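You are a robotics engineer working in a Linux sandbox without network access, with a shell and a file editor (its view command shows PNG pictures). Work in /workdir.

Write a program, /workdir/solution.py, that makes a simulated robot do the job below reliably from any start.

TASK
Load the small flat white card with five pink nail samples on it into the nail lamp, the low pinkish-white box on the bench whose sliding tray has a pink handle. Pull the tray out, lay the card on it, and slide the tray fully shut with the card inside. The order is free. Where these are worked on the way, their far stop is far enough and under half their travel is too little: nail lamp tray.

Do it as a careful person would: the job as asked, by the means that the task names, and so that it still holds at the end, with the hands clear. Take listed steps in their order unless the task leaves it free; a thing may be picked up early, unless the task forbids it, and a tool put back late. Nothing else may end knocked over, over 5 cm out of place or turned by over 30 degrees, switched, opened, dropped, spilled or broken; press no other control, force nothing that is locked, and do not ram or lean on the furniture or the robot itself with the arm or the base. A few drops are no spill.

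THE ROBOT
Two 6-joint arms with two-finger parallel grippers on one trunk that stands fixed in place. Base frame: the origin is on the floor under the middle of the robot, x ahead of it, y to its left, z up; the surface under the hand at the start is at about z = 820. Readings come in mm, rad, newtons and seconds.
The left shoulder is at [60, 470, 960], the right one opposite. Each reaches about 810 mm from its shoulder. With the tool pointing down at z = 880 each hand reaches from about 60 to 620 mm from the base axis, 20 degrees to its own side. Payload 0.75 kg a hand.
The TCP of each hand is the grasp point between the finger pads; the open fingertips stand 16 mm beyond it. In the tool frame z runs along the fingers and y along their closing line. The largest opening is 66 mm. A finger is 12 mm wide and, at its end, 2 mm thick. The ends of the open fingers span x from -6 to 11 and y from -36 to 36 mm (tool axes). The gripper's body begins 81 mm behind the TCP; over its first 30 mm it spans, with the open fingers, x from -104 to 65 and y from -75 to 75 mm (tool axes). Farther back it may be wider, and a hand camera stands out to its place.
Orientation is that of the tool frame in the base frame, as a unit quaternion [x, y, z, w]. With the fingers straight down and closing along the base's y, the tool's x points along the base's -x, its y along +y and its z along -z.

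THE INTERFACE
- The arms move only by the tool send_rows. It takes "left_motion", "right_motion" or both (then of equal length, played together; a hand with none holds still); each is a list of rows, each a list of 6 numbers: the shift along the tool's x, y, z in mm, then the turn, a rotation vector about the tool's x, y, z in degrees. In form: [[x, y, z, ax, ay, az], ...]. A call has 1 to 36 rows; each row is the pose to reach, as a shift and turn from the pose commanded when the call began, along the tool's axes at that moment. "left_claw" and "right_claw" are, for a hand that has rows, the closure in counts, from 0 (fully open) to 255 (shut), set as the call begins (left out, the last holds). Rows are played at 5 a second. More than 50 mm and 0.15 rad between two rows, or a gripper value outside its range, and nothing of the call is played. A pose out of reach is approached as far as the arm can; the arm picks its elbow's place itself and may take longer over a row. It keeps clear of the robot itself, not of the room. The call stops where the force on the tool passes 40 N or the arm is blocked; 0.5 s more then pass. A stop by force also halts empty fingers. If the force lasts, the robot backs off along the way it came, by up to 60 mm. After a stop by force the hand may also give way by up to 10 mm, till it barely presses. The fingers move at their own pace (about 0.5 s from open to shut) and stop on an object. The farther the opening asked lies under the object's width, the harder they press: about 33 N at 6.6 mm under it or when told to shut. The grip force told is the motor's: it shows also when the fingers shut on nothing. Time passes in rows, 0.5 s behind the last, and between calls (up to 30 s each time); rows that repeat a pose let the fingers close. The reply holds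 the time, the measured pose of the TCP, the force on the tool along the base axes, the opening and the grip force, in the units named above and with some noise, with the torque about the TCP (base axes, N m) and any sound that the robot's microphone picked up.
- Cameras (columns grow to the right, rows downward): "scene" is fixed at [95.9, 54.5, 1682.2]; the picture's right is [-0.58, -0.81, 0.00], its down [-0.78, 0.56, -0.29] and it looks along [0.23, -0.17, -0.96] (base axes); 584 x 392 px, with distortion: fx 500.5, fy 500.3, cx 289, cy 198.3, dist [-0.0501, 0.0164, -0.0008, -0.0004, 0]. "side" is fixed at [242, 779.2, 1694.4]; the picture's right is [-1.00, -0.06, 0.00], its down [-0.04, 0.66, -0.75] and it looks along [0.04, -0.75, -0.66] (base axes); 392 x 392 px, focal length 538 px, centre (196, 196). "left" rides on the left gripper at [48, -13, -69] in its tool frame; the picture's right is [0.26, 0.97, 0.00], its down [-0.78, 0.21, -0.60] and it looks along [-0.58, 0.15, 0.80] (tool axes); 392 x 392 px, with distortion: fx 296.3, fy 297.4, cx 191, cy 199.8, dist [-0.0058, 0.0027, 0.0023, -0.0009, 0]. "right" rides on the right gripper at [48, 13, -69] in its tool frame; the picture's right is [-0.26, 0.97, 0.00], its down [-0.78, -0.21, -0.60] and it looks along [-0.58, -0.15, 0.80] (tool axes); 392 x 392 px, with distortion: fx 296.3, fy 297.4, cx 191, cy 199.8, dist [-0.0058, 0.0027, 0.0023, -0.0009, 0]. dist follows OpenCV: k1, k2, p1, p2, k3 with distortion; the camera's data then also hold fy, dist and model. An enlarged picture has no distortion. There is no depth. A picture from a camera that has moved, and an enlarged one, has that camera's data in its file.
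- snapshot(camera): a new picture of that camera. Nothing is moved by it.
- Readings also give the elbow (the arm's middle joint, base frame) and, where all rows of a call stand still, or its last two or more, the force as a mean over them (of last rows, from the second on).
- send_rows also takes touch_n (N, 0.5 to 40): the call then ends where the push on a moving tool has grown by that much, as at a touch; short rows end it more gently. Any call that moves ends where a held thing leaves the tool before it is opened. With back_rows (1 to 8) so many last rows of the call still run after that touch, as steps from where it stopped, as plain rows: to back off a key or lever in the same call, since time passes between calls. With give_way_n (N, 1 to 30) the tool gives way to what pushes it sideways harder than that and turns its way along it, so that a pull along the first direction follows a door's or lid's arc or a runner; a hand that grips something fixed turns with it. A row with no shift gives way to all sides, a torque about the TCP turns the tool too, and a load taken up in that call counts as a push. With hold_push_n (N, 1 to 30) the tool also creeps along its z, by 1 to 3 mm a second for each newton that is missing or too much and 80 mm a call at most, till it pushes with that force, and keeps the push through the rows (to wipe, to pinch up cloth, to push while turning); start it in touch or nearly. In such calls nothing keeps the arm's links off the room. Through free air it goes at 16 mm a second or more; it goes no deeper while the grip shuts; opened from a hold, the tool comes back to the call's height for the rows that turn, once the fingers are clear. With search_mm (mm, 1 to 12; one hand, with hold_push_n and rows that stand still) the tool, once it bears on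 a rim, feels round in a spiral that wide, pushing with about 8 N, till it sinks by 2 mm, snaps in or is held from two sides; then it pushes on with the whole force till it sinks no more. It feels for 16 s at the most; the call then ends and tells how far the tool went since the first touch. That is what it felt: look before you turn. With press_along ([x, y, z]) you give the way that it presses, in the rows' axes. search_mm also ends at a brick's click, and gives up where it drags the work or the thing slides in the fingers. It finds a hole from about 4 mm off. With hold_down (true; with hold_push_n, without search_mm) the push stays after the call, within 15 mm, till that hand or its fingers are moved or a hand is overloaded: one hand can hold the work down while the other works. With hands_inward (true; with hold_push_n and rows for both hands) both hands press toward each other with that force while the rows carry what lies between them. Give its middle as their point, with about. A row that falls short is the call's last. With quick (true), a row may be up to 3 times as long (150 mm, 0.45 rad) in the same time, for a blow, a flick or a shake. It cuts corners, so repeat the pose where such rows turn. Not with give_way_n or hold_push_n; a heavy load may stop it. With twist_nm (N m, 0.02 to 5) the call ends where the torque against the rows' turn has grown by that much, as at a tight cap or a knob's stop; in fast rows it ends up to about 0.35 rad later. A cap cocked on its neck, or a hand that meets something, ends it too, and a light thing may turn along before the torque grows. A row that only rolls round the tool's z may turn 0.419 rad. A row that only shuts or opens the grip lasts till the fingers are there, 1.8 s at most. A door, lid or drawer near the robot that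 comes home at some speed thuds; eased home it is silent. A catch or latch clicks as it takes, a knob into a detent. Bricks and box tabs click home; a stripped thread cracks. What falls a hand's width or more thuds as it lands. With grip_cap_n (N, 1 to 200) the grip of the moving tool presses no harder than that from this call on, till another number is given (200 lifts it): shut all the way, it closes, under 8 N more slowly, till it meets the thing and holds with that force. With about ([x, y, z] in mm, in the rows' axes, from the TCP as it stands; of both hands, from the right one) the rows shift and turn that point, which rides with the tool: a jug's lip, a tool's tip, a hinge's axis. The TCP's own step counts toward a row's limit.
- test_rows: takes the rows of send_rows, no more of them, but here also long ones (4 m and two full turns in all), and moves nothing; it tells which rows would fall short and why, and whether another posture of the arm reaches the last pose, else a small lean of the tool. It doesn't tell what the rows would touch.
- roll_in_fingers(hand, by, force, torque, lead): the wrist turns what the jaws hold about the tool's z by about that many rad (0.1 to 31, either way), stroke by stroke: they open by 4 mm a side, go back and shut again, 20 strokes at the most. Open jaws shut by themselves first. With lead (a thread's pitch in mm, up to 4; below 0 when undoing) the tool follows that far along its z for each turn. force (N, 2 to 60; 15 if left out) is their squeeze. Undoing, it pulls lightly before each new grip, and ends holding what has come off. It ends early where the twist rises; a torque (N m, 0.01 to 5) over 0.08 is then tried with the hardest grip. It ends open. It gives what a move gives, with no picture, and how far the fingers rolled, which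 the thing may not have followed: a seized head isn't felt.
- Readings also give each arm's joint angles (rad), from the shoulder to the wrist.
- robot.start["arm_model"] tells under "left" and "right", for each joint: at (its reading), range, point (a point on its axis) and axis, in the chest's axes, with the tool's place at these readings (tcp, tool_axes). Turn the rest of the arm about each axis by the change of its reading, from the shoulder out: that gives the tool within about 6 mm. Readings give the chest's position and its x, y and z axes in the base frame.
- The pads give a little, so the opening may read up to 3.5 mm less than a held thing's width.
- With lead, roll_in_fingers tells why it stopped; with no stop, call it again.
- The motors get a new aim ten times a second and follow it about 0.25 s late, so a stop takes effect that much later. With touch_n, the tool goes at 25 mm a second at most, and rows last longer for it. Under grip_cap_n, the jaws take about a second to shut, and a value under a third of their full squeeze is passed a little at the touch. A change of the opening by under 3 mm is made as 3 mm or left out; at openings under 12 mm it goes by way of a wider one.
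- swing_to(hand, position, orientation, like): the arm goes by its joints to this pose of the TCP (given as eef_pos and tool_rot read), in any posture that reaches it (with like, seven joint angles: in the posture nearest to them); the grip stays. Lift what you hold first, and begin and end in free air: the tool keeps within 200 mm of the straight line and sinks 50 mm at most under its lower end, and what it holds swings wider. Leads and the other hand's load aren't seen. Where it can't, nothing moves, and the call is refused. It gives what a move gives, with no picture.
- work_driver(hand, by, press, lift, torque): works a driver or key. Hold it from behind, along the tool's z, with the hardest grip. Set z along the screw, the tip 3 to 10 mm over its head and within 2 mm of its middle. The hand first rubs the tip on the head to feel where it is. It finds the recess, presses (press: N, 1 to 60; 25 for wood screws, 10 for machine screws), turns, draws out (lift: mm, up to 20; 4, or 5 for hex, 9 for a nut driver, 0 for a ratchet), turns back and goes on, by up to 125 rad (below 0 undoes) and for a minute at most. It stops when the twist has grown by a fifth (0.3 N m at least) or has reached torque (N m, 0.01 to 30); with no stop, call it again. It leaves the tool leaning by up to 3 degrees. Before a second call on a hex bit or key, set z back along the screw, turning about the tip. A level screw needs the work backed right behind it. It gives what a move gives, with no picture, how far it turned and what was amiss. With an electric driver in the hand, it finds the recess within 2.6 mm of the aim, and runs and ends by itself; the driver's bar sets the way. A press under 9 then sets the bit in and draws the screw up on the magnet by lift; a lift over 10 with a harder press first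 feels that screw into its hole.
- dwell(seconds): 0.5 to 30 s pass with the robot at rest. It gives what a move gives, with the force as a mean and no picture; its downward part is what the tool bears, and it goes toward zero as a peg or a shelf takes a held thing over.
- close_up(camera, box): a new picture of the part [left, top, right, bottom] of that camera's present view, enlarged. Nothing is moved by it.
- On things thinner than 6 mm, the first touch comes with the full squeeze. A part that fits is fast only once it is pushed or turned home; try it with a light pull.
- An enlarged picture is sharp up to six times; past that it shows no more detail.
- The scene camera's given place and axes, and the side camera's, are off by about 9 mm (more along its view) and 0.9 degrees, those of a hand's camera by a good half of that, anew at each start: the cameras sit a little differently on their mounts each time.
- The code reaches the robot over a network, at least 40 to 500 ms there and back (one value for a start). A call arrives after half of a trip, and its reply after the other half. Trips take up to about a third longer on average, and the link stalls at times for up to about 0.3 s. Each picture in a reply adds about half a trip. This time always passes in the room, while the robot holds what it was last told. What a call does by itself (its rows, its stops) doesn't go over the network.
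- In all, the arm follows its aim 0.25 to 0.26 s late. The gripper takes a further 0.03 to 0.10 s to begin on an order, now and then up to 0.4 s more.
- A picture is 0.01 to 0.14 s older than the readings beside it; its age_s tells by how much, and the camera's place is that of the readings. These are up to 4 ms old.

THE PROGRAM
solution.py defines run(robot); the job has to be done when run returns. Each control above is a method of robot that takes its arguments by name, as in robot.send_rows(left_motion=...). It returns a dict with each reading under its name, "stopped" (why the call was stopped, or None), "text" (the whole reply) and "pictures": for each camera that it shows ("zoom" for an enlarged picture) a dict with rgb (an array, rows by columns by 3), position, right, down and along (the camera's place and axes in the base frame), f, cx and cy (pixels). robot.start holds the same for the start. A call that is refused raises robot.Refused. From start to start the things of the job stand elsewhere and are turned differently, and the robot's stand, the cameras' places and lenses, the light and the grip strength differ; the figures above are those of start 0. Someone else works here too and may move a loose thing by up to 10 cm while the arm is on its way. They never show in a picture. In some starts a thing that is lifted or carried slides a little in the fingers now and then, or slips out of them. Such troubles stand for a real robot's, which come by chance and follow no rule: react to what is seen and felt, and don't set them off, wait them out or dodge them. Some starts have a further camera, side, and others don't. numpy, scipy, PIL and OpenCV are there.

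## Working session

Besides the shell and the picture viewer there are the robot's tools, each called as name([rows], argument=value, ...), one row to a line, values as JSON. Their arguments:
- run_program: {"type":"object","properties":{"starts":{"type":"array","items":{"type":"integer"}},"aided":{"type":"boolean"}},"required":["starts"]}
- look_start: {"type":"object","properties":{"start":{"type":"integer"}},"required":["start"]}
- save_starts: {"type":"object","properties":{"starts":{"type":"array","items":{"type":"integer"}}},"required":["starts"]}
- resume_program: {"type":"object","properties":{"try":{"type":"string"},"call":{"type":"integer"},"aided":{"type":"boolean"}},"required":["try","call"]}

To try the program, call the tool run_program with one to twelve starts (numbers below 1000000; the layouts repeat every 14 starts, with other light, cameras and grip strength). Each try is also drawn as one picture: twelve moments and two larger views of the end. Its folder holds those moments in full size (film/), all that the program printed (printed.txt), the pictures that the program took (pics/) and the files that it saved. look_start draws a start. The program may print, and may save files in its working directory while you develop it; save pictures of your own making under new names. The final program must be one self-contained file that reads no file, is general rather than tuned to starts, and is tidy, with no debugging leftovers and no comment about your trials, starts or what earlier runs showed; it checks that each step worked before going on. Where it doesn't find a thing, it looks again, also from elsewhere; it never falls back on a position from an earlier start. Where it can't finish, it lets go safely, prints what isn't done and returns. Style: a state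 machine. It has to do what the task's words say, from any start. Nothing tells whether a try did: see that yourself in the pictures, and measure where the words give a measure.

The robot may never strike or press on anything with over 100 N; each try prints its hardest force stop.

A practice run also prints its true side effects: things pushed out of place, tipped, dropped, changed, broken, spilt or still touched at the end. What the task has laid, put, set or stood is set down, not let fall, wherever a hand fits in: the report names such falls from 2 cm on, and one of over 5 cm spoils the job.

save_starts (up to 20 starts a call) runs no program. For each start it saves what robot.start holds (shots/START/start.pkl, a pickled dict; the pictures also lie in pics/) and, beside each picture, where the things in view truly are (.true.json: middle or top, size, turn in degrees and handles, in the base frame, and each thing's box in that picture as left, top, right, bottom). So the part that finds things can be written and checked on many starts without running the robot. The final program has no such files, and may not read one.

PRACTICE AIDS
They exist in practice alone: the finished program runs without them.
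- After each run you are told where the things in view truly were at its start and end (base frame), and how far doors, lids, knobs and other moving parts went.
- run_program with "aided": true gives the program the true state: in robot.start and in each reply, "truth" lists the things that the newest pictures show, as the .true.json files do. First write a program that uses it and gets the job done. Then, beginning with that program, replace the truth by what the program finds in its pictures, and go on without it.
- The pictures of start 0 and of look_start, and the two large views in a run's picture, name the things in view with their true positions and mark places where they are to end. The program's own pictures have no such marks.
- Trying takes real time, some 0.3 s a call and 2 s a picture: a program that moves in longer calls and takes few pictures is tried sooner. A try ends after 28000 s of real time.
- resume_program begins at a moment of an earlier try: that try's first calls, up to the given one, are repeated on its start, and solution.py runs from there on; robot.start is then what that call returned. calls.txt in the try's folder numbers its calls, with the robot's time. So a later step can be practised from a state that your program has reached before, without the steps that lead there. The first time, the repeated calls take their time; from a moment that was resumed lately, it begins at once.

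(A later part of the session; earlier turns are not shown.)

```bash
cd /workdir/dev; ls -la; cat build.sh; wc -l p*.py d_log.py; cat p1_head.py
```

```text
total 220
drwxr-xr-x 2 agent agent  4096 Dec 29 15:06 .
drwxr-xr-x 8 agent agent  4096 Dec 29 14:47 ..
-rw-r--r-- 1 agent agent 46209 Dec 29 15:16 S.py
-rw-r--r-- 1 agent agent  1066 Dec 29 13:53 an1.py
-rw-r--r-- 1 agent agent   939 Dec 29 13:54 an2.py
-rw-r--r-- 1 agent agent  1018 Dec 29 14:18 an3.py
-rwxr-xr-x 1 agent agent   214 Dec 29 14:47 build.sh
-rw-r--r-- 1 agent agent  5192 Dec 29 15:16 d_log.py
-rw-r--r-- 1 agent agent   758 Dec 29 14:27 dbg.py
-rw-r--r-- 1 agent agent  1335 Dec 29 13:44 e1.py
-rw-r--r-- 1 agent agent  1972 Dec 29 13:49 e2.py
-rw-r--r-- 1 agent agent  1415 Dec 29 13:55 e3.py
-rw-r--r-- 1 agent agent  1872 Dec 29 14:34 e4.py
-rw-r--r-- 1 agent agent   832 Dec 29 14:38 e5.py
-rw-r--r-- 1 agent agent  1496 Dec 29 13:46 geo.py
-rw-r--r-- 1 agent agent  1178 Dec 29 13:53 kin.py
-rw-r--r-- 1 agent agent  1697 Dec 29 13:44 lib0.py
-rw-r--r-- 1 agent agent   629 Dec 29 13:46 mont.py
-rw-r--r-- 1 agent agent  3840 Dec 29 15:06 p1_head.py
-rw-r--r-- 1 agent agent 12808 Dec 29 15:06 p2_vision.py
-rw-r--r-- 1 agent agent 12524 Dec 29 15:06 p3_arm.py
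-rw-r--r-- 1 agent agent 17037 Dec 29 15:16 p4_job.py
-rw-r--r-- 1 agent agent   859 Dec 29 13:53 plot.py
-rw-r--r-- 1 agent agent   578 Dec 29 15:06 rep.py
-rw-r--r-- 1 agent agent   515 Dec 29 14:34 show.py
-rw-r--r-- 1 agent agent  2238 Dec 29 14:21 t1.py
-rw-r--r-- 1 agent agent  1975 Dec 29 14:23 t2.py
-rw-r--r-- 1 agent agent   760 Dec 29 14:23 t3.py
-rw-r--r-- 1 agent agent   860 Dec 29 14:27 t4.py
-rw-r--r-- 1 agent agent  2414 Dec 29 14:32 t5.py
-rw-r--r-- 1 agent agent  1493 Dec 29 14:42 t6.py
-rw-r--r-- 1 agent agent  6076 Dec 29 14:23 v0.py
#!/bin/bash
cd /workdir/dev
cat p1_head.py p2_vision.py p3_arm.py p4_job.py > S.py
if [ "$1" = final ]; then cp S.py ../solution.py; else cat S.py d_log.py > ../solution.py; fi
python3 -m py_compile ../solution.py
  113 p1_head.py
  211 p2_vision.py
  263 p3_arm.py
  376 p4_job.py
   15 plot.py
  112 d_log.py
 1090 total
"""Load the nail sample card into the nail lamp.

One hand steadies the light lamp while the other pulls the tray out by its handle. The card is
picked up by its long edges and laid on the tray, and the tray is shut as it was opened. The fixed
cameras tell where things are and check each step; each hand measures its own work with its own
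camera. Lengths are in mm, angles in rad, poses are 4 x 4 matrices in the base frame.
"""
import contextlib
import itertools
import math
from collections import namedtuple

import cv2
import numpy as np
from scipy.ndimage import gaussian_filter1d
from scipy.spatial.transform import Rotation

BENCH_Z = 820.0
WORK_AREA = (150.0, 850.0, -650.0, 650.0)

# Card frame: in the middle of its underside, x along the row of nails.
CARD_SIZE = np.array([80.0, 45.0, 4.0])
NAIL_RADII = np.array([5.85, 11.7, 1.5])
NAIL_PLACES, NAIL_Z = (-30.0, -15.0, 0.0, 15.0, 30.0), 4.5

# Lamp frame: on the bench under the shut handle, x into the lamp.
# The tray frame is the same, but rides with the tray.
LAMP_SIZE, LAMP_CENTRE = np.array([160.0, 190.0, 92.0]), np.array([88.0, 0.0, 46.0])
LAMP_TOP = 88.0
DISPLAY_SIZE, DISPLAY_CENTRE = np.array([20.0, 40.0, 0.0]), np.array([53.0, 20.0, 88.0])
BUTTON_RADIUS, BUTTON_CENTRE = 8.7, np.array([53.0, -50.0, 90.0])
HANDLE_SIZE, HANDLE_CENTRE = np.array([7.0, 60.0, 24.0]), np.array([0.0, 0.0, 25.0])
BED_SIZE, BED_CENTRE = np.array([120.0, 150.0, 3.0]), np.array([73.0, 0.0, 10.5])
BED_TOP = 12.0
TRAVEL = 115.0

# Tool frame.
OPENING = 66.0
TIP = np.array([2.5, 0.0, 16.0])
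TIP_HALF_WIDTH = 5.0


# ---------------------------------------------------------------- geometry

def rotation(vector):
    return cv2.Rodrigues(np.asarray(vector, float))[0]


def turn_of(matrix):
    return Rotation.from_matrix(matrix[:3, :3]).as_rotvec()


def pose(position=(0, 0, 0), matrix=np.eye(3)):
    result = np.eye(4)
    result[:3, :3], result[:3, 3] = matrix, position
    return result


def flat_pose(x, y, z, yaw=0.0):
    return pose((x, y, z), rotation((0, 0, yaw)))


def yaw_of(frame):
    return math.atan2(frame[1, 0], frame[0, 0])


def inverse(frame):
    return pose(-frame[:3, :3].T @ frame[:3, 3], frame[:3, :3].T)


def carry(frame, points):
    return np.asarray(points) @ frame[:3, :3].T + frame[:3, 3]


def difference(start, end):
    """Shift and turn from one pose to another, along the base axes."""
    return np.r_[end[:3, 3] - start[:3, 3], turn_of(end[:3, :3] @ start[:3, :3].T)]


def nudged(frame, change):
    return pose(frame[:3, 3] + change[:3], rotation(change[3:]) @ frame[:3, :3])


def sphere(count):
    k = np.arange(count) + 0.5
    z, around = 1 - 2 * k / count, k * math.pi * (3 - math.sqrt(5))
    return np.c_[np.sqrt(1 - z * z) * np.cos(around), np.sqrt(1 - z * z) * np.sin(around), z]


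def box(size, centre, rounding=0.0):
    corners = np.array(list(itertools.product((-0.5, 0.5), repeat=3))) * (size - 2 * rounding)
    if rounding:
        corners = (corners[:, None] + rounding * sphere(80)).reshape(-1, 3)
    return corners + centre


def ring(radii, centre):
    around = np.linspace(0, 2 * math.pi, 48, endpoint=False)
    return np.c_[radii[0] * np.cos(around), radii[1] * np.sin(around), 0 * around] + centre


def nail(x):
    return np.vstack([ring(NAIL_RADII * math.cos(a), (x, 0, NAIL_Z + NAIL_RADII[2] * math.sin(a)))
                      for a in np.linspace(0, 1.3, 7)])


def finger(sign, opening, length):
    """Corners of the wedge that makes up the last `length` of a finger."""
    return np.array([[TIP[0] + flank * TIP_HALF_WIDTH + slope * back,
                      sign * (opening / 2 + 0.082 * back + outer * (1.7 + 0.335 * back)),
                      TIP[2] - back]
                     for flank, slope in ((-1, -0.326), (1, 0.208))
                     for outer in (0, 1) for back in (0, length)])
```

```bash
cd /workdir/dev; cat p2_vision.py
```

```text
# ---------------------------------------------------------------- seeing

# A convex body, the channel in which it stands out, and the z from which on its outline counts.
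Part = namedtuple("Part", "points channel above", defaults=[-np.inf])
Fit = namedtuple("Fit", "pose support")

CARD_PARTS = [Part(nail(x), "pink") for x in NAIL_PLACES] + [
    Part(box(CARD_SIZE, (0, 0, CARD_SIZE[2] / 2), 1.5), "light", CARD_SIZE[2] - 1.6)]
HANDLE_PARTS = [Part(box(HANDLE_SIZE, HANDLE_CENTRE, 2.0), "pink")]
LAMP_PARTS = [Part(box(DISPLAY_SIZE, DISPLAY_CENTRE), "green"),
              Part(np.vstack([ring([BUTTON_RADIUS] * 2, BUTTON_CENTRE + (0, 0, z)) for z in (-2, 2)]), "pink")]

# A thing seen from above: patches of (outline, log brightness, log redness), painted in order.
Pattern = namedtuple("Pattern", "patches height grain")
CARD_PATTERN = Pattern([(box(CARD_SIZE + 12, 0), 0.0, 0.0), (box(CARD_SIZE, 0), 0.3, -0.02)]
                       + [(nail(x), 0.2, 0.12) for x in NAIL_PLACES], CARD_SIZE[2], 1.5)
LAMP_PATTERN = Pattern([(box(np.array([90.0, 160.0, 0.0]), (65, 0, 0)), 0.0, 0.0),
                        (LAMP_PARTS[0].points, -0.3, -0.17), (LAMP_PARTS[1].points, -0.3, 0.25)],
                       LAMP_TOP, 3.0)
# The handle is sought on the upright plane of its face.
HANDLE_FACE = pose(HANDLE_CENTRE, np.array([[0.0, 0.0, -1.0], [-1.0, 0.0, 0.0], [0.0, 1.0, 0.0]]))
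HANDLE_PATTERN = Pattern([(box(np.array([84.0, 48.0, 0.0]), 0), 0.0, 0.0),
                          (box(np.array([60.0, 27.0, 0.0]), 0), -0.1, 0.3)], 0.0, 1.5)

# `turns` are the yaws (degrees) at which the pattern is sought, `room` is what a close-up has to show.
Thing = namedtuple("Thing", "name pattern plane turns parts room")
CARD = Thing("card", CARD_PATTERN, pose(), np.arange(-90, 90, 7.5), CARD_PARTS, box(CARD_SIZE + 30, 0))
HANDLE = Thing("handle", HANDLE_PATTERN, HANDLE_FACE, [0.0], HANDLE_PARTS, box(HANDLE_SIZE + 30, HANDLE_CENTRE))
LAMP = Thing("lamp", LAMP_PATTERN, pose(), np.arange(-90, 91, 7.5), LAMP_PARTS, np.vstack(
    [box(np.array([60.0, 150.0, 0.0]), (53, 0, LAMP_TOP)), HANDLE.room, HANDLE.room - (TRAVEL, 0, 0)]))
SURE = 0.75


def best_fit(fits):
    return max(fits, key=lambda fit: fit.support)


def sample(image, pixels):
    pixels = pixels.astype(np.float32)
    return cv2.remap(image, pixels[..., 0], pixels[..., 1], cv2.INTER_LINEAR,
                     borderMode=cv2.BORDER_CONSTANT, borderValue=[np.nan] * 4)


class View:
    """A picture and the camera that took it."""

    def __init__(self, picture):
        axes = np.column_stack([picture["right"], picture["down"], picture["along"]])
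        self.pose = pose(picture["position"], Rotation.from_matrix(axes).as_matrix())
        self.focal = np.array([picture["f"], picture.get("fy", picture["f"])])
        self.centre = np.array([picture["cx"], picture["cy"]]) - 0.5
        self.dist = picture.get("dist", np.zeros(5))
        rgb = cv2.GaussianBlur(picture["rgb"].astype(np.float32), (0, 0), 0.6)
        self.size = np.array(rgb.shape[1::-1])
        light, pink = rgb.mean(2), rgb[..., 0] - rgb[..., 1]
        level = float(np.percentile(light, 75)) + 10
        cast = float(np.median((pink / (light + 10))[light > 0.5 * level]))
        pink = (pink - cast * light) / level
        self.channels = {"light": light / level, "dark": -light / level, "pink": 2 * pink, "green": -2 * pink,
                         "brightness": np.log((light + 10) / level),
                         "redness": np.log((rgb[..., 0] + 20) / (rgb[..., 1] + 20)) - cast}

    def project(self, points):
        local = carry(inverse(self.pose), points)
        depth = np.maximum(local[..., 2], 1e-3)
        x, y = np.clip(local[..., 0] / depth, -1.5, 1.5), np.clip(local[..., 1] / depth, -1.5, 1.5)
        k1, k2, p1, p2, k3 = self.dist
        r2 = x * x + y * y
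        gain = 1 + r2 * (k1 + r2 * (k2 + r2 * k3))
        return np.stack([x * gain + 2 * p1 * x * y + p2 * (r2 + 2 * x * x),
                         y * gain + 2 * p2 * x * y + p1 * (r2 + 2 * y * y)], -1) * self.focal + self.centre

    def scale(self, point):
        """Pixels to the millimetre at a point."""
        return self.focal[0] / max(carry(inverse(self.pose), point)[2], 1.0)

    def hide(self, points):
        """Blank out what a convex body covers."""
        mask = np.zeros(self.size[::-1], np.uint8)
        cv2.fillConvexPoly(mask, cv2.convexHull(self.project(points).astype(np.int32)), 1)
        mask = cv2.dilate(mask, np.ones((7, 7), np.uint8)) > 0
        for image in self.channels.values():
            image[mask] = np.nan

    def outline(self, part, frame):
        """Points along a part's silhouette, in its own frame, and their outward normals in the picture."""
        pixels = self.project(carry(frame, part.points))
        first = cv2.convexHull(pixels.astype(np.float32), returnPoints=False).ravel()
        second = np.roll(first, -1)
        sides = pixels[second] - pixels[first]
        lengths = np.linalg.norm(sides, axis=1) + 1e-9
        ends = np.cumsum(lengths)
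        along = np.linspace(0, ends[-1], int(np.clip(ends[-1] / 4, 12, 200)), endpoint=False)
        side = np.searchsorted(ends, along, side="right")
        rest = ((ends[side] - along) / lengths[side])[:, None]
        points = rest * part.points[first[side]] + (1 - rest) * part.points[second[side]]
        normals = sides[side, ::-1] * (1, -1) / lengths[side, None]
        keep = points[:, 2] > part.above
        return points[keep], normals[keep]

    def edges(self, channel, pixels, normals, span):
        """How far along each normal the channel falls most steeply, whether it clearly does,
        and whether the place is in sight at all."""
        steps = np.arange(-span - 4, span + 4.01, 0.5)
        lines = pixels[:, None] + steps[None, :, None] * normals[:, None]
        across = (normals[:, ::-1] * (1, -1))[:, None]
        profile = sum(sample(self.channels[channel], lines + k * across) for k in (-1.5, 0, 1.5)) / 3
        fall = -2 * gaussian_filter1d(profile, 2, axis=1, order=1, truncate=3)
        in_sight = np.isfinite(fall[:, len(steps) // 2])
        fall = np.nan_to_num(fall)
        best = 8 + np.argmax(fall[:, 8:-8] * np.exp(-0.4 * (steps[8:-8] / span) ** 2), axis=1)
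        before, peak, after = (fall[np.arange(len(best)), best + k] for k in (-1, 0, 1))
        fraction = np.clip(0.5 * (before - after) / np.minimum(before - 2 * peak + after, -1e-9), -1, 1)
        return steps[best] + 0.5 * fraction, (peak > 0.018) & (before * after > 0), in_sight

    def fit(self, parts, guess, reach, shift_doubt, turn_doubt):
        """Move the parts from a guessed pose, at most `reach` off, until their outlines lie on edges.

        The doubts (mm and rad, along the guess's axes) tie the result to the guess. The support is
        the share of the outline in sight that has found its edge; hidden outline counts a little
        against it."""
        pivot = np.vstack([part.points for part in parts]).mean(0)
        anchor = guess @ pose(pivot)
        tie = np.kron(np.eye(2), guess[:3, :3].T) / np.r_[np.broadcast_to(shift_doubt, 3),
                                                         np.broadcast_to(turn_doubt, 3)][:, None]
        frame, support = guess, 0.0
        for span in np.round(np.geomspace(np.clip(reach * self.scale(anchor[:3, 3]), 3, 40), 3, 5)):
            found, total = [], 0
            for part in parts:
                points, normals = self.outline(part, frame)
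                if len(points):
                    pixels = self.project(carry(frame, points))
                    offsets, clear, in_sight = self.edges(part.channel, pixels, normals, span)
                    found.append(np.c_[points - pivot, normals, pixels + offsets[:, None] * normals][clear])
                    total += np.where(in_sight | clear, 1.0, 0.3).sum()
            if sum(map(len, found)) < 12:
                return Fit(guess, 0.0)
            points, normals, targets = np.split(np.vstack(found), (3, 5), axis=1)
            centred = frame @ pose(pivot)
            for softness in np.geomspace(span, max(1.0, span / 5), 4):
                world = carry(centred, points)
                pixels = self.project(world)
                misses = ((targets - pixels) * normals).sum(1)
                slopes = np.stack([((self.project(world + 0.01 * axis) - pixels) * normals).sum(1) / 0.01
                                   for axis in np.eye(3)], 1)
                slopes = np.c_[slopes, np.cross(world - centred[:3, 3], slopes)]
                weights = 1 / (1 + (misses / softness) ** 2) ** 2
                centred = nudged(centred, np.linalg.solve(
                    slopes.T @ (slopes * weights[:, None]) + tie.T @ tie,
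                    slopes.T @ (weights * misses) - tie.T @ tie @ difference(anchor, centred)))
            frame = centred @ pose(-pivot)
            support = (np.abs(misses) < 1.5).sum() / total
        return Fit(frame, support)

    def search(self, thing, near, area, count):
        """Likeliest poses of a thing, as (score, pose), best first. It is sought in an area of its
        pattern's plane around the pose `near`."""
        pattern, floor = thing.pattern, near @ thing.plane
        middle = np.append(pattern.patches[0][0].mean(0)[:2], 0)
        half = int(np.linalg.norm((pattern.patches[0][0] - middle)[:, :2], axis=1).max() / pattern.grain) + 1
        border = half * pattern.grain
        xs, ys = (np.arange(low - border, high + border, pattern.grain) + offset
                  for low, high, offset in zip(area[::2], area[1::2], middle))
        grid = np.stack([*np.meshgrid(xs, ys), np.full((len(ys), len(xs)), pattern.height)], -1)
        pixels, weight = self.project(carry(floor, grid)), np.array([1.0, 3.0], np.float32)
        plan = np.nan_to_num(np.dstack([np.clip(sample(self.channels["brightness"], pixels), -0.5, 0.6),
                                        np.clip(sample(self.channels["redness"], pixels), -0.2, 0.3)]) * weight)
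        scores, yaws = np.zeros(plan.shape[:2]), np.zeros(plan.shape[:2])
        for yaw in np.radians(thing.turns):
            canvas = np.zeros((2 * half + 1, 2 * half + 1, 3), np.float32)
            for points, brightness, redness in pattern.patches:
                corners = ((points - middle) @ rotation((0, 0, yaw)).T)[:, :2] / pattern.grain + half
                cv2.fillConvexPoly(canvas, cv2.convexHull(np.round(16 * corners).astype(np.int32)),
                                   (brightness, redness, 1.0), shift=4)
            mask = canvas[..., 2] / canvas[..., 2].sum()
            model = cv2.GaussianBlur(canvas[..., :2], (0, 0), 0.7) * weight
            model -= (model * mask[..., None]).sum((0, 1))
            agreement = sum(cv2.filter2D(plan[..., k], -1, model[..., k] * mask) for k in (0, 1))
            spread = cv2.filter2D((plan ** 2).sum(2), -1, mask) - (cv2.filter2D(plan, -1, mask) ** 2).sum(2)
            score = agreement / np.sqrt((np.maximum(spread, 0) + 0.004) * ((model ** 2).sum(2) * mask).sum())
            yaws[score > scores], scores = yaw, np.maximum(scores, score)
        scores = np.pad(scores[half:-half, half:-half], half)
        found = []
        for _ in range(count):
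            row, column = np.unravel_index(scores.argmax(), scores.shape)
            place = flat_pose(xs[column], ys[row], 0, yaws[row, column]) @ pose(-middle)
            found.append((scores[row, column], floor @ place @ inverse(thing.plane)))
            cv2.circle(scores, (int(column), int(row)), half // 2, 0, -1)
        return found

    def find(self, thing, guess, radius):
        """The best fit of a thing near a guess, for a camera that may be tilted or misplaced."""
        found = []
        for tilt, rise in itertools.product((-0.09, 0.0, 0.09), (-14.0, 0.0, 14.0)):
            near = nudged(guess, np.r_[0, 0, rise, tilt * self.pose[:3, 0]])
            found += self.search(thing, near, (-radius, radius, -radius, radius), 1)
        found.sort(key=lambda candidate: -candidate[0])
        return best_fit(self.fit(thing.parts, frame, 6.0, 30.0, 0.1) for _, frame in found[:4])

    def grounded(self, frame, height):
        """A pose seen from afar, slid along the line of sight onto a level surface."""
        ray = frame[:3, 3] - self.pose[:3, 3]
        return flat_pose(*(self.pose[:3, 3] + ray * (height - self.pose[2, 3]) / ray[2]), yaw_of(frame))

    def travel(self, lamp):
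        """How far the tray of a lamp in this picture stands out, or None if its handle isn't seen."""
        fit = best_fit(self.fit(HANDLE_PARTS, lamp @ pose((-out, 0, 0)), 7.0, (30.0, 2.0, 0.05), 0.005)
                       for out in np.linspace(0, TRAVEL, 13))
        return -(inverse(lamp) @ fit.pose)[0, 3] if fit.support > 0.55 else None
```

```bash
cd /workdir/dev; cat p3_arm.py
```

```text
# ---------------------------------------------------------------- moving

# Half of each joint's dead band: how far its aim runs ahead before friction lets it follow.
JOINT_PLAY = np.array([0.0025, 0.013, 0.007, 0.002, 0.003, 0.0025])
MAX_ROWS, MAX_ROW_TURN = 36, 0.12
FAST, GENTLE, SLOW, CREEP = 42.0, 20.0, 7.0, 2.0
OPEN, SHUT = 0, 255
SAFE_Z = BENCH_Z + 130.0


class Setback(Exception):
    """A step has not worked."""


def tool_pose(tip, yaw=0.0, lean=0.0):
    """The tool with the middle of its fingertips at a point, leaning from upright towards `yaw`."""
    matrix = rotation((0, 0, yaw)) @ rotation((0, math.pi - lean, 0))
    return pose(tip, matrix) @ pose(-TIP)


def backed(tool, distance):
    return tool @ pose((0, 0, -distance))


def facing(tool, distance):
    """Backed off so that the place of the fingertips comes to lie well inside the camera's picture."""
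    return tool @ pose((0.22 * distance, 0, -distance))


def raised(frame, height):
    return pose((0, 0, height)) @ frame


class Arm:
    """One arm with its gripper and camera.

    Its poses are where the tool is believed to be: the reading, corrected by the error last
    seen through the camera."""

    def __init__(self, robot, side):
        self.robot, self.side = robot, side
        start, model = robot.start, robot.start["arm_model"][side]
        chest = pose(start["chest position"], Rotation.from_matrix(np.transpose(start["chest axes"])).as_matrix())
        self.used = [k for k, axis in enumerate(model["axis"]) if np.any(axis)]
        self.model_joints = np.array(model["at"])[self.used]
        self.limits = np.array(model["range"])[self.used]
        self.points = carry(chest, model["point"])[self.used]
        self.axes = np.array(model["axis"])[self.used] @ chest[:3, :3].T
        self.model_tool = chest @ pose(model["tcp"], Rotation.from_matrix(np.transpose(model["tool_axes"])).as_matrix())
        self.shoulder, elbow, wrist = self.points[[1, 2, 4]]
        self.length = np.linalg.norm(elbow - self.shoulder) + np.linalg.norm(wrist - elbow)
        self.wrist_in_tool = carry(inverse(self.model_tool), wrist)
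        self.outward = math.copysign(1.0, self.shoulder[1])
        self.rest = tool_pose(self.shoulder + (140, 40 * self.outward, 105))

        self.error, self.lead = np.zeros(6), np.zeros(6)
        self.note(start)
        self.told_mount = inverse(self.reading) @ View(start["pictures"][side]).pose
        self.mount, self.mount_support = self.told_mount, 0.0

    def note(self, reply):
        self.reading = pose(reply[f"{self.side}_eef_pos"], Rotation.from_quat(reply[f"{self.side}_tool_rot"]).as_matrix())
        self.joints = np.array(reply[f"{self.side}_joint angles"])[self.used]
        self.opening = reply[f"{self.side}_width"]

    @property
    def pose(self):
        return nudged(self.reading, self.error)

    def register(self, seen, actual):
        """Correct the belief by a thing that was seen at one pose and is at another."""
        self.error = difference(self.reading, actual @ inverse(seen) @ self.pose)

    def level(self, seen, height):
        """Correct the belief by a thing that lies flat at a known height. Returns where it lies."""
        upright, tool = rotation(np.cross(seen[:3, 2], (0, 0, 1))), self.pose[:3, 3]
        x, y, _ = tool + upright @ (seen[:3, 3] - tool)
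        actual = flat_pose(x, y, height, yaw_of(upright @ seen[:3, :3]))
        self.register(seen, actual)
        return actual

    def bearing(self, point):
        return math.atan2(point[1] - self.shoulder[1], point[0] - self.shoulder[0])

    # Kinematics, in the frame of the readings.

    def forward(self, joints):
        link, axes, points = np.eye(4), [], []
        for axis, point, angle in zip(self.axes, self.points, joints - self.model_joints):
            axes.append(link[:3, :3] @ axis)
            points.append(carry(link, point))
            link = link @ pose(point, rotation(axis * angle)) @ pose(-point)
        tool = link @ self.model_tool
        return tool, np.vstack([np.cross(axes, tool[:3, 3] - points).T, np.transpose(axes)])

    @staticmethod
    def joint_change(jacobian, change):
        weight = np.array([1, 1, 1, 200, 200, 200])
        jacobian = jacobian * weight[:, None]
        return np.linalg.solve(jacobian.T @ jacobian + 4 * np.eye(6), jacobian.T @ (change * weight))

    def solve(self, target, joints):
        for _ in range(30):
            tool, jacobian = self.forward(joints)
            change = self.joint_change(jacobian, difference(tool, target))
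            joints = joints + change / max(1.0, np.abs(change).max() / 0.3)
            if np.abs(change).max() < 1e-4:
                break
        return joints, jacobian

    def ease(self, goal):
        """How comfortably a pose is reached: mm to spare before the arm is stretched out, its
        wrist straight or a joint at its limit."""
        target = nudged(goal, -self.error)
        spare = self.length - np.linalg.norm(carry(target, self.wrist_in_tool) - self.shoulder)
        if spare <= 0:
            return spare
        joints = self.model_joints
        for share in (0.25, 0.5, 0.75, 1.0):
            joints, _ = self.solve(nudged(self.model_tool, share * difference(self.model_tool, target)), joints)
        free = np.delete(np.minimum(joints - self.limits[:, 0], self.limits[:, 1] - joints), 2).min()
        return min(spare, 200 * free, 200 * (joints[4] - 0.15))

    # Motion.

    def send(self, goal, step=FAST, claw=None, pause=1, **options):
        """One straight move towards a pose, with each joint's dead band taken up first.
        Returns why it was stopped, or None."""
        before, target = self.reading, nudged(goal, -self.error)
        _, jacobian = self.solve(target, self.joints)
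        wanted = self.joint_change(jacobian, difference(before, target))
        lead = np.where(np.abs(wanted) > 0.0012, np.sign(wanted) * JOINT_PLAY, self.lead)
        aim, end = nudged(before, self.forward(self.joints)[1] @ self.lead), nudged(target, jacobian @ lead)
        way = difference(before, target)
        rest = difference(nudged(aim, way), end)
        count = max(np.linalg.norm(way[:3]) / step, np.linalg.norm(way[3:]) / (MAX_ROW_TURN * min(1.0, step / 30)), 1)
        count = min(math.ceil(count) + (count > 3), MAX_ROWS - pause - 1)
        speeds = np.ones(count)
        speeds[[0, -1]] = 0.5
        rows = []
        for k, share in enumerate(np.cumsum(speeds) / speeds.sum()):
            change = difference(aim, nudged(nudged(aim, share * way), min(1.0, (k + 1) / min(count, 4)) * rest))
            rows.append(np.r_[change[:3] @ aim[:3, :3], change[3:] @ aim[:3, :3]])
        rows = within_row_limits(rows)[:MAX_ROWS - pause]
        options[f"{self.side}_motion"] = rows + rows[-1:] * pause
        if claw is not None:
            options[f"{self.side}_claw"] = claw
        reply = self.robot.send_rows(**options)
        self.note(reply)
        if reply["stopped"]:
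            self.lead = np.zeros(6)
        else:
            left_over = self.joint_change(jacobian, difference(self.reading, end))
            went = self.joint_change(jacobian, difference(before, self.reading))
            self.lead = np.where(went * np.sign(lead) > 0.004, lead, np.clip(left_over, -JOINT_PLAY, JOINT_PLAY))
        return reply["stopped"]

    def miss(self, goal):
        """How far the tool is from a pose; a degree counts as a millimetre."""
        change = difference(self.pose, goal)
        return max(np.linalg.norm(change[:3]), math.degrees(np.linalg.norm(change[3:])))

    def reach(self, goal, step=FAST, within=10.0, tries=3):
        """Move to a pose, again if the soft joints leave it short."""
        for _ in range(tries):
            if self.miss(goal) <= within:
                break
            if self.send(goal, step):
                raise Setback(f"the {self.side} arm was stopped")
        if self.miss(goal) > within + 15:
            raise Setback(f"the {self.side} arm did not get to its place")

    def leave(self, way_out):
        """Let go and come clear of the work by a short straight move."""
        if 10 < self.opening < OPENING - 2:
            self.grip(OPEN)
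        goal = pose(way_out) @ self.pose
        for _ in range(3):
            if self.miss(goal) > 10:
                self.send(goal, SLOW)

    def park(self):
        """Back away, rise and go to the side, out of the cameras' way, with the fingers open."""
        tip = carry(self.pose, TIP)
        if tip[2] < SAFE_Z:
            self.send(raised(backed(self.pose, 45), max(0.0, SAFE_Z - 40 - tip[2])), GENTLE)
        self.error = np.zeros(6)
        for _ in range(3):
            if self.miss(self.rest) > 25:
                self.send(self.rest)
        if self.opening < OPENING - 2:
            self.grip(OPEN)

    def hold_down(self, force):
        """Sink until the tool presses straight down with a force, and keep pressing."""
        reply = self.robot.send_rows(**{f"{self.side}_motion": [[0.0] * 6] * 20}, hold_push_n=force, hold_down=True,
                                     press_along=[-float(up) for up in self.pose[2, :3]])
        self.note(reply)

    def grip(self, claw, cap=200):
        reply = self.robot.send_rows(**{f"{self.side}_motion": [[0.0] * 6] * 6, f"{self.side}_claw": claw},
                                     grip_cap_n=cap)
        self.note(reply)

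    # The hand camera.

    def look(self):
        """A picture with the fingers blanked out, placed where the camera is believed to be."""
        picture = self.robot.snapshot(camera=self.side)["pictures"][self.side]
        view = View(picture)
        self.reading = view.pose @ inverse(self.told_mount)
        if self.mount_support < 0.95 and self.opening > OPENING - 1:
            self.find_mount(View(picture))
        view.pose = self.pose @ self.mount
        for sign in (-1, 1):
            view.hide(carry(self.pose, finger(sign, self.opening, 60.0)))
        return view

    def sight(self, thing, guess, radius=0.0):
        """Where the hand camera sees a thing that is close to a guess, or within a radius of it."""
        view = self.look()
        fit = view.fit(thing.parts, guess, 5.0, 30.0, 0.04) if radius < 50 else Fit(guess, 0.0)
        if fit.support < 0.9:
            fit = best_fit([fit, view.find(thing, guess, max(radius, 20.0))])
        if fit.support < SURE:
            raise Setback(f"the {self.side} hand's camera does not see the {thing.name}")
        return fit.pose

    def seek(self, thing, guess, tool, distance):
        """Face a thing that is only roughly known, from several places if need be, and sight it."""
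        for shift in ((0, 0, 0), (0, 0, -50), (0, 45, -30), (0, -45, -30)):
            self.reach(facing(tool, distance) @ pose(shift))
            with contextlib.suppress(Setback):
                return self.sight(thing, guess, 120.0)
        raise Setback(f"the {self.side} hand's camera does not find the {thing.name}")

    def find_mount(self, view):
        """Measure where the camera really sits by the open fingertips in its picture."""
        view.pose = self.told_mount
        parts = [Part(finger(sign, self.opening, 22.0), "dark", TIP[2] - 21.9) for sign in (-1, 1)]
        points, normals = map(np.vstack, zip(*(view.outline(part, np.eye(4)) for part in parts)))
        shifts = np.array(list(itertools.product(range(-16, 17), range(-16, 17), range(-15, 16, 3))))
        shifts = shifts @ view.pose[:3, :3].T
        pixels, brightness = view.project(points + shifts[:, None]), view.channels["brightness"]
        contrast = sample(brightness, pixels + 3 * normals) - sample(brightness, pixels - 3 * normals)
        best = shifts[np.nan_to_num(np.clip(contrast, -0.5, 0.5)).mean(1).argmax()]
        fit = view.fit(parts, pose(best), 2.0, 20.0, 0.02)
        if fit.support > max(self.mount_support, 0.6):
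            self.mount, self.mount_support = inverse(fit.pose) @ self.told_mount, fit.support


def within_row_limits(rows):
    """Rows of (mm, rad) as the robot takes them, with steps that are too long divided."""
    result, last = [], np.zeros(6)
    for row in rows:
        pieces = math.ceil(max(np.linalg.norm((row - last)[:3]) / 49, np.linalg.norm((row - last)[3:]) / 0.145, 1))
        for k in range(1, pieces + 1):
            piece = last + (row - last) * k / pieces
            result.append([*map(float, piece[:3]), *map(math.degrees, piece[3:])])
        last = row
    return result
```

```bash
cd /workdir/dev; cat p4_job.py
```

```text
# ---------------------------------------------------------------- planning

# Points on the open gripper, in the tool frame.
GRIPPER = np.vstack([finger(sign, OPENING, length) for sign in (-1, 1) for length in (10, 25, 40, 55, 70, 85)]
                    + [list(itertools.product((-45, 0, 45), np.linspace(-75, 75, 5), (-81,))),
                       list(itertools.product((-104, -75, 65), (-25, 0, 25), (-81, -111)))])
CARD_RIM = np.array(list(itertools.product(np.linspace(-0.5, 0.5, 5), (-0.5, 0.5), (0.0,)))) * CARD_SIZE
PICK_LEANS = np.radians([15, 20, 25, 30, 35, 40])
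COMFORT = 25.0

# An arm, the tool's pose in the card's frame, and how much room and reach that leaves.
Grasp = namedtuple("Grasp", "arm tool margin")


def gap(points, size, centre):
    """Least distance from some points to a box."""
    return np.linalg.norm(np.maximum(np.abs(points - centre) - size / 2, 0), axis=1).min()


def first_comfortable(options):
    """Of (margin, choice) in the order of liking, the first with margin enough, or else the best."""
    return max(options, key=lambda option: min(option[0], COMFORT))


class Layout:
    """Where the lamp stands and how far its tray is out."""

    def __init__(self, lamp, travel):
        self.lamp, self.travel = lamp, travel
        self.tray = lamp @ pose((-travel, 0, 0))

    def over_bed(self, card):
        return gap((inverse(self.tray) @ card)[None, :3, 3] * (1, 1, 0), BED_SIZE, BED_CENTRE * (1, 1, 0)) == 0

    def well_laid(self, card):
        rim = carry(inverse(self.tray) @ card, CARD_RIM)
        return bool(np.all(np.abs(rim - BED_CENTRE)[:, :2] < BED_SIZE[:2] / 2 + 3))

    def clearance(self, card, tool):
        """Least distance from the lamp to the open gripper and, on the bench, to the card."""
        gripper = carry(tool, GRIPPER)
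        gaps = [gap(carry(inverse(self.lamp), gripper), LAMP_SIZE, LAMP_CENTRE),
                gap(carry(inverse(self.tray), gripper), HANDLE_SIZE, HANDLE_CENTRE)]
        if card[2, 3] < BENCH_Z + BED_TOP / 2:
            low = np.vstack([gripper, carry(raised(card, BED_TOP), CARD_RIM)])
            gaps.append(gap(carry(inverse(self.tray), low), BED_SIZE + (30, 0, 0), BED_CENTRE))
        return min(gaps)

    def margin(self, arm, card, tool):
        return min(arm.ease(card @ tool), 2 * self.clearance(card, card @ tool))

    def plan_lay(self, arm, point, tool):
        """(margin, pose) for a card that is held by a tool pose and is to lie at a point."""
        cards = [flat_pose(*point, arm.bearing(point) + turn) @ flat_pose(0, 0, 0, math.pi - yaw_of(tool))
                 for turn in np.radians([0, -12, 12, -24, 24])]
        return first_comfortable((self.margin(arm, card, tool), card) for card in cards)

    def plan_grasp(self, arms, card, destination):
        """The most upright grasp with which an arm takes the card to destination(arm)."""
        options = []
        for lean, arm, yaw in itertools.product(PICK_LEANS, arms, (0.0, math.pi)):
            if math.cos(yaw_of(card) + yaw - arm.bearing(card[:3, 3])) > -0.2:
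                tool = tool_pose((0, 0, TIP_HALF_WIDTH * math.sin(lean)), yaw, lean)
                margin = self.margin(arm, card, tool)
                if margin > 0:
                    margin = min(margin, self.plan_lay(arm, destination(arm), tool)[0])
                options.append((margin, Grasp(arm, tool, margin)))
        return first_comfortable(options)[1]

    def bed_spot(self, arm):
        return carry(self.tray, (min(70.0, self.travel - 44), 8 * arm.outward, BED_TOP))

    def side_spot(self, arm):
        return carry(self.lamp, (-90.0, 200 * arm.outward, 0))

    def plan_steadying(self, arm):
        """(margin, pose) with the shut fingertips on the lamp's top, well away from its button."""
        options = []
        for depth, aside in ((100, 68), (88, 78)):
            for lean in np.radians([25, 30, 35, 40, 45, 50, 55]):
                point = carry(self.lamp, (depth, aside * arm.outward, LAMP_TOP + TIP_HALF_WIDTH * math.sin(lean)))
                tool = tool_pose(point, arm.bearing(point), lean)
                options.append((arm.ease(tool), tool))
        return first_comfortable(options)

    def plan_pull(self, arm):
        """(margin, tool pose in the tray's frame) for taking the handle by its ends."""
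        tools = [tool_pose(HANDLE_CENTRE + (4, 0, -4), 0, lean) for lean in np.radians([35, 40, 45])]
        return first_comfortable((min(arm.ease(self.lamp @ pose((-out, 0, 0)) @ tool) for out in (0, TRAVEL)), tool)
                                 for tool in tools)


# ---------------------------------------------------------------- the job

STEADYING_FORCE, HANDLE_GRIP, CARD_GRIP = 12.0, 20.0, 10.0
OPEN_ENOUGH, SHUT_ENOUGH, OVERTRAVEL = TRAVEL - 10, 1.2, 4.0
CARRY_HEIGHT = 30.0
MAX_SURVEYS = 16


class Job:
    """The state machine. Each state returns the next; all work leads back to `survey`, which
    looks at how things stand and chooses what to do."""

    def __init__(self, robot):
        self.robot = robot
        self.arms = [Arm(robot, "right"), Arm(robot, "left")]
        self.cameras = [camera for camera in ("scene", "side") if camera in robot.start["pictures"]]
        self.shut_readings = {}
        self.layout = self.card = self.grasp = self.held = None
        self.engaged = []
        self.loaded = False
        self.surveys = 0

    def run(self):
        state = self.survey
        while state:
            try:
                state = state()
            except (Setback, self.robot.Refused) as setback:
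                print(f"{state.__name__}: {setback}")
                state = None if state == self.let_go else self.let_go

    # Looking.

    def close_up(self, camera, view, points):
        pixels = view.project(points)
        middle, half = (pixels.max(0) + pixels.min(0)) / 2, np.maximum(np.ptp(pixels, axis=0) / 2, 33)
        half = np.minimum(half, view.size / 2 - 1)
        middle = np.clip(middle, half, view.size - 1 - half)
        frame = [int(edge) for edge in np.r_[middle - half, middle + half]]
        return View(self.robot.close_up(camera=camera, box=frame)["pictures"]["zoom"])

    def watch(self, camera, view, thing):
        """(close-up, pose) of a thing that a fixed camera sees, or None."""
        for score, guess in view.search(thing, flat_pose(0, 0, BENCH_Z), WORK_AREA, 4):
            if score > 0.3:
                zoom = self.close_up(camera, view, carry(guess, thing.room))
                fit = zoom.fit(thing.parts, guess, 6.0, 15.0, (0.002, 0.002, 0.1))
                if fit.support > SURE:
                    return zoom, fit.pose
        return None

    def watch_lamp(self, camera, view):
        sighting = self.watch(camera, view, LAMP)
        travel = sighting and sighting[0].travel(sighting[1])
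        if travel is None:
            return None
        if not self.layout and abs(travel) < 5:
            self.shut_readings[camera] = travel
        return Layout(sighting[0].grounded(sighting[1], BENCH_Z), travel - self.shut_readings.get(camera, 0.0))

    def look_around(self):
        """The layout and the card's pose, each None if it isn't seen."""
        layout = card = None
        for camera in self.cameras:
            view = View(self.robot.snapshot(camera=camera)["pictures"][camera])
            seen, sighting = self.watch_lamp(camera, view), self.watch(camera, view, CARD)
            layout = layout or seen
            if sighting and layout:
                layout = seen or layout
                card = sighting[0].grounded(sighting[1], BENCH_Z + BED_TOP)
                if not layout.over_bed(card):
                    card = sighting[0].grounded(sighting[1], BENCH_Z)
                break
        return layout, card

    # States.

    def survey(self):
        for arm in self.arms:
            arm.park()
        layout, self.card = self.look_around()
        if layout is None:
            print("Not done: the lamp was not found.")
            return None
        self.layout = layout
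        if self.card is not None:
            self.loaded = layout.over_bed(self.card) and layout.well_laid(self.card)
        if self.loaded and layout.travel < SHUT_ENOUGH:
            print("Done: the card is in the lamp and the tray is shut.")
            return None
        self.surveys += 1
        if self.surveys > MAX_SURVEYS:
            print("Not done: " + ("the tray is not shut." if self.loaded else "the card is not in the lamp."))
            return None
        if self.loaded:
            return self.move_tray(opening=False)
        if self.card is None:
            return self.move_tray(opening=layout.travel < TRAVEL / 2)
        return self.choose_grasp

    def move_tray(self, opening):
        self.opening = opening
        return self.steady_lamp

    def choose_grasp(self):
        layout, is_open = self.layout, self.layout.travel > OPEN_ENOUGH
        opened = layout if is_open else Layout(layout.lamp, TRAVEL)
        self.grasp = opened.plan_grasp(self.arms, self.card, opened.bed_spot)
        if self.grasp.margin > 12 or layout.over_bed(self.card):
            self.to_bed = True
            return self.gauge_tray if is_open else self.move_tray(opening=True)
        self.grasp, self.to_bed = layout.plan_grasp(self.arms, self.card, layout.side_spot), False
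        if self.grasp.margin > 4:
            return self.approach_card
        if layout.travel > 10:
            return self.move_tray(opening=False)
        raise Setback("the card lies where no hand can take it")

    def steady_lamp(self):
        layout = self.layout
        arm, self.worker = max(itertools.permutations(self.arms), key=lambda arms: min(
            layout.plan_steadying(arms[0])[0], layout.plan_pull(arms[1])[0]))
        touch = layout.plan_steadying(arm)[1]
        marks = pose(carry(layout.lamp, (DISPLAY_CENTRE + BUTTON_CENTRE) / 2), touch[:3, :3])
        arm.register(arm.seek(LAMP, layout.lamp, marks, 150), layout.lamp)
        arm.reach(backed(marks, 100), within=6)
        arm.register(arm.sight(LAMP, layout.lamp), layout.lamp)
        arm.grip(SHUT)
        self.engaged.append((arm, (0, 0, 30)))
        arm.reach(raised(touch, 38), GENTLE, within=5)
        arm.reach(raised(touch, 10), GENTLE, within=4)
        arm.hold_down(STEADYING_FORCE)
        if arm.miss(touch) > 15:
            raise Setback("the fingertips are not on the lamp")
        return self.approach_handle

    def approach_handle(self):
        arm, tray = self.worker, self.layout.tray
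        goal = tray @ self.layout.plan_pull(arm)[1]
        arm.register(arm.seek(HANDLE, tray, goal, 125), tray)
        arm.reach(facing(goal, 75), within=5)
        arm.register(arm.sight(HANDLE, tray), tray)
        self.engaged.append((arm, -35 * goal[:3, 2]))
        return self.take_handle if self.opening else self.push_tray

    def take_handle(self):
        arm, tray = self.worker, self.layout.tray
        goal = tray @ self.layout.plan_pull(arm)[1]

        def advance(distances, step):
            for distance in distances:
                arm.reach(backed(goal, distance), step, within=3, tries=1)
                arm.register(arm.sight(HANDLE, tray), tray)
            return (inverse(goal) @ arm.pose)[:3, 3]

        for _ in range(4):
            if abs(advance((50, 35, 24), GENTLE)[1]) < 1.6 and np.linalg.norm(advance((12, 0), SLOW)) < 6:
                arm.grip(SHUT, HANDLE_GRIP)
                if abs(arm.opening - HANDLE_SIZE[1]) < 4:
                    return self.pull_tray
                arm.grip(OPEN)
            arm.reach(backed(goal, 65), GENTLE, tries=1)
        raise Setback("the fingers did not get round the handle")

    def pull_tray(self):
        arm, layout = self.worker, self.layout
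        start = arm.pose
        for short_of_stop, step in ((12, SLOW), (-3, CREEP)):
            way = max(0.0, TRAVEL - short_of_stop - layout.travel)
            arm.reach(pose(-way * layout.lamp[:3, 0]) @ start, step, within=2, tries=1)
        return self.let_go

    def push_tray(self):
        arm, layout = self.worker, self.layout
        tool = layout.plan_pull(arm)[1]
        leading_corner = TIP - (TIP_HALF_WIDTH, 0, 0)
        tool = pose(HANDLE_CENTRE - (HANDLE_SIZE[0] / 2, 0, 0) - carry(tool, leading_corner)) @ tool
        arm.reach(facing(layout.tray @ tool, 35), GENTLE, within=3, tries=1)
        arm.register(arm.sight(HANDLE, layout.tray), layout.tray)
        arm.grip(SHUT)
        arm.reach(layout.tray @ pose((-6, 0, 0)) @ tool, SLOW, within=3)
        for out, step in ((min(12.0, layout.travel), SLOW), (-OVERTRAVEL, CREEP)):
            arm.reach(layout.lamp @ pose((-out, 0, 0)) @ tool, step, within=OVERTRAVEL - 1, tries=2)
        return self.let_go

    def gauge_tray(self):
        """The empty hand measures the tray in the posture in which it will lay the card."""
        layout, (arm, tool, _) = self.layout, self.grasp
        lay = layout.plan_lay(arm, layout.bed_spot(arm), tool)[1] @ tool
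        handle = pose(carry(layout.tray, HANDLE_CENTRE), lay[:3, :3])
        arm.register(arm.seek(HANDLE, layout.tray, handle, 140), layout.tray)
        arm.reach(facing(handle, 80), within=5)
        arm.register(arm.sight(HANDLE, layout.tray), layout.tray)
        self.error_at_tray = arm.error
        arm.reach(backed(handle, 120))
        return self.approach_card

    def approach_card(self):
        arm, tool, _ = self.grasp

        def follow(seen, shift_allowed):
            if seen[:3, 0] @ self.card[:3, 0] < 0:
                seen = seen @ flat_pose(0, 0, 0, math.pi)
            before, self.card = self.card, arm.level(seen, self.card[2, 3])
            change = difference(before, self.card)
            if abs(change[5]) > 0.25 or np.linalg.norm(change[:3]) > shift_allowed:
                raise Setback("the card has been moved")

        follow(arm.seek(CARD, self.card, self.card @ tool, 125), 65)
        for distance, shift_allowed in ((75, 20), (45, 10), (22, 5)):
            arm.reach(facing(self.card @ tool, distance), GENTLE, within=5, tries=2)
            follow(arm.sight(CARD, self.card), shift_allowed)
        return self.pick_card

    def pick_card(self):
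        arm, tool, _ = self.grasp
        self.engaged.append((arm, (0, 0, 25)))
        arm.reach(raised(self.card @ tool, -2.5), SLOW, within=3.5, tries=2)
        arm.grip(SHUT, CARD_GRIP)
        self.held = inverse(tool)
        self.check_hold()
        arm.reach(raised(self.card @ tool, CARRY_HEIGHT), SLOW, within=6)
        self.check_hold()
        return self.carry_card

    def check_hold(self):
        """Make sure that the card is between the fingers, and measure how it sits there."""
        arm = self.grasp.arm
        view = arm.look()
        if abs(arm.opening - CARD_SIZE[1]) > 5:
            self.held = None
            raise Setback("the card is not between the fingers")
        guess = arm.pose @ self.held
        fit = view.fit(CARD_PARTS, guess, 5.0, 30.0, 0.1)
        if fit.support < SURE:
            fit = best_fit([fit] + [
                view.fit(CARD_PARTS, guess @ pose((shift, 0, 0), rotation((0, tilt, 0))), 5.0, 30.0, 0.1)
                for shift in (-14, -7, 0, 7, 14) for tilt in (-0.4, -0.2, 0, 0.2, 0.4)])
        if fit.support > 0.5:
            self.held = inverse(arm.pose) @ fit.pose

    def carry_card(self):
        layout, (arm, tool, _) = self.layout, self.grasp
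        spot = layout.bed_spot(arm) if self.to_bed else layout.side_spot(arm)
        self.target = layout.plan_lay(arm, spot, tool)[1]
        above = raised(self.target @ tool, BENCH_Z + CARRY_HEIGHT - spot[2])
        if self.to_bed:
            beside = nudged(above, np.r_[layout.lamp[:3, :3] @ (-15, 135 * arm.outward, 0), 0, 0, 0])
            arm.error = self.error_at_tray
            if not layout.over_bed(self.card):
                arm.reach(beside, GENTLE, within=6)
                self.check_hold()
        arm.reach(above, GENTLE, within=6)
        self.check_hold()
        return self.lay_card

    def lay_card(self):
        arm, tool, _ = self.grasp
        goal = self.target @ tool
        rim = carry(goal @ self.held, CARD_RIM)
        shift = self.target[:3, 3] - rim.mean(0)
        shift[2] = max(0.0, self.target[2, 3] - rim[:, 2].min())
        arm.reach(pose(shift) @ goal, SLOW, within=5, tries=2)
        self.held = None
        return self.let_go

    def let_go(self):
        """Set down what is held, then take the hands off their work, the steadying one last."""
        held, self.held = self.held, None
        if held is not None and abs(self.grasp.arm.opening - CARD_SIZE[1]) < 5:
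            arm = self.grasp.arm
            card = arm.pose @ held
            arm.send(raised(arm.pose, BENCH_Z + BED_TOP * self.layout.over_bed(card) - card[2, 3]), SLOW)
        while self.engaged:
            arm, way_out = self.engaged.pop()
            arm.leave(way_out)
            arm.park()
        return self.survey


def run(robot):
    Job(robot).run()
```

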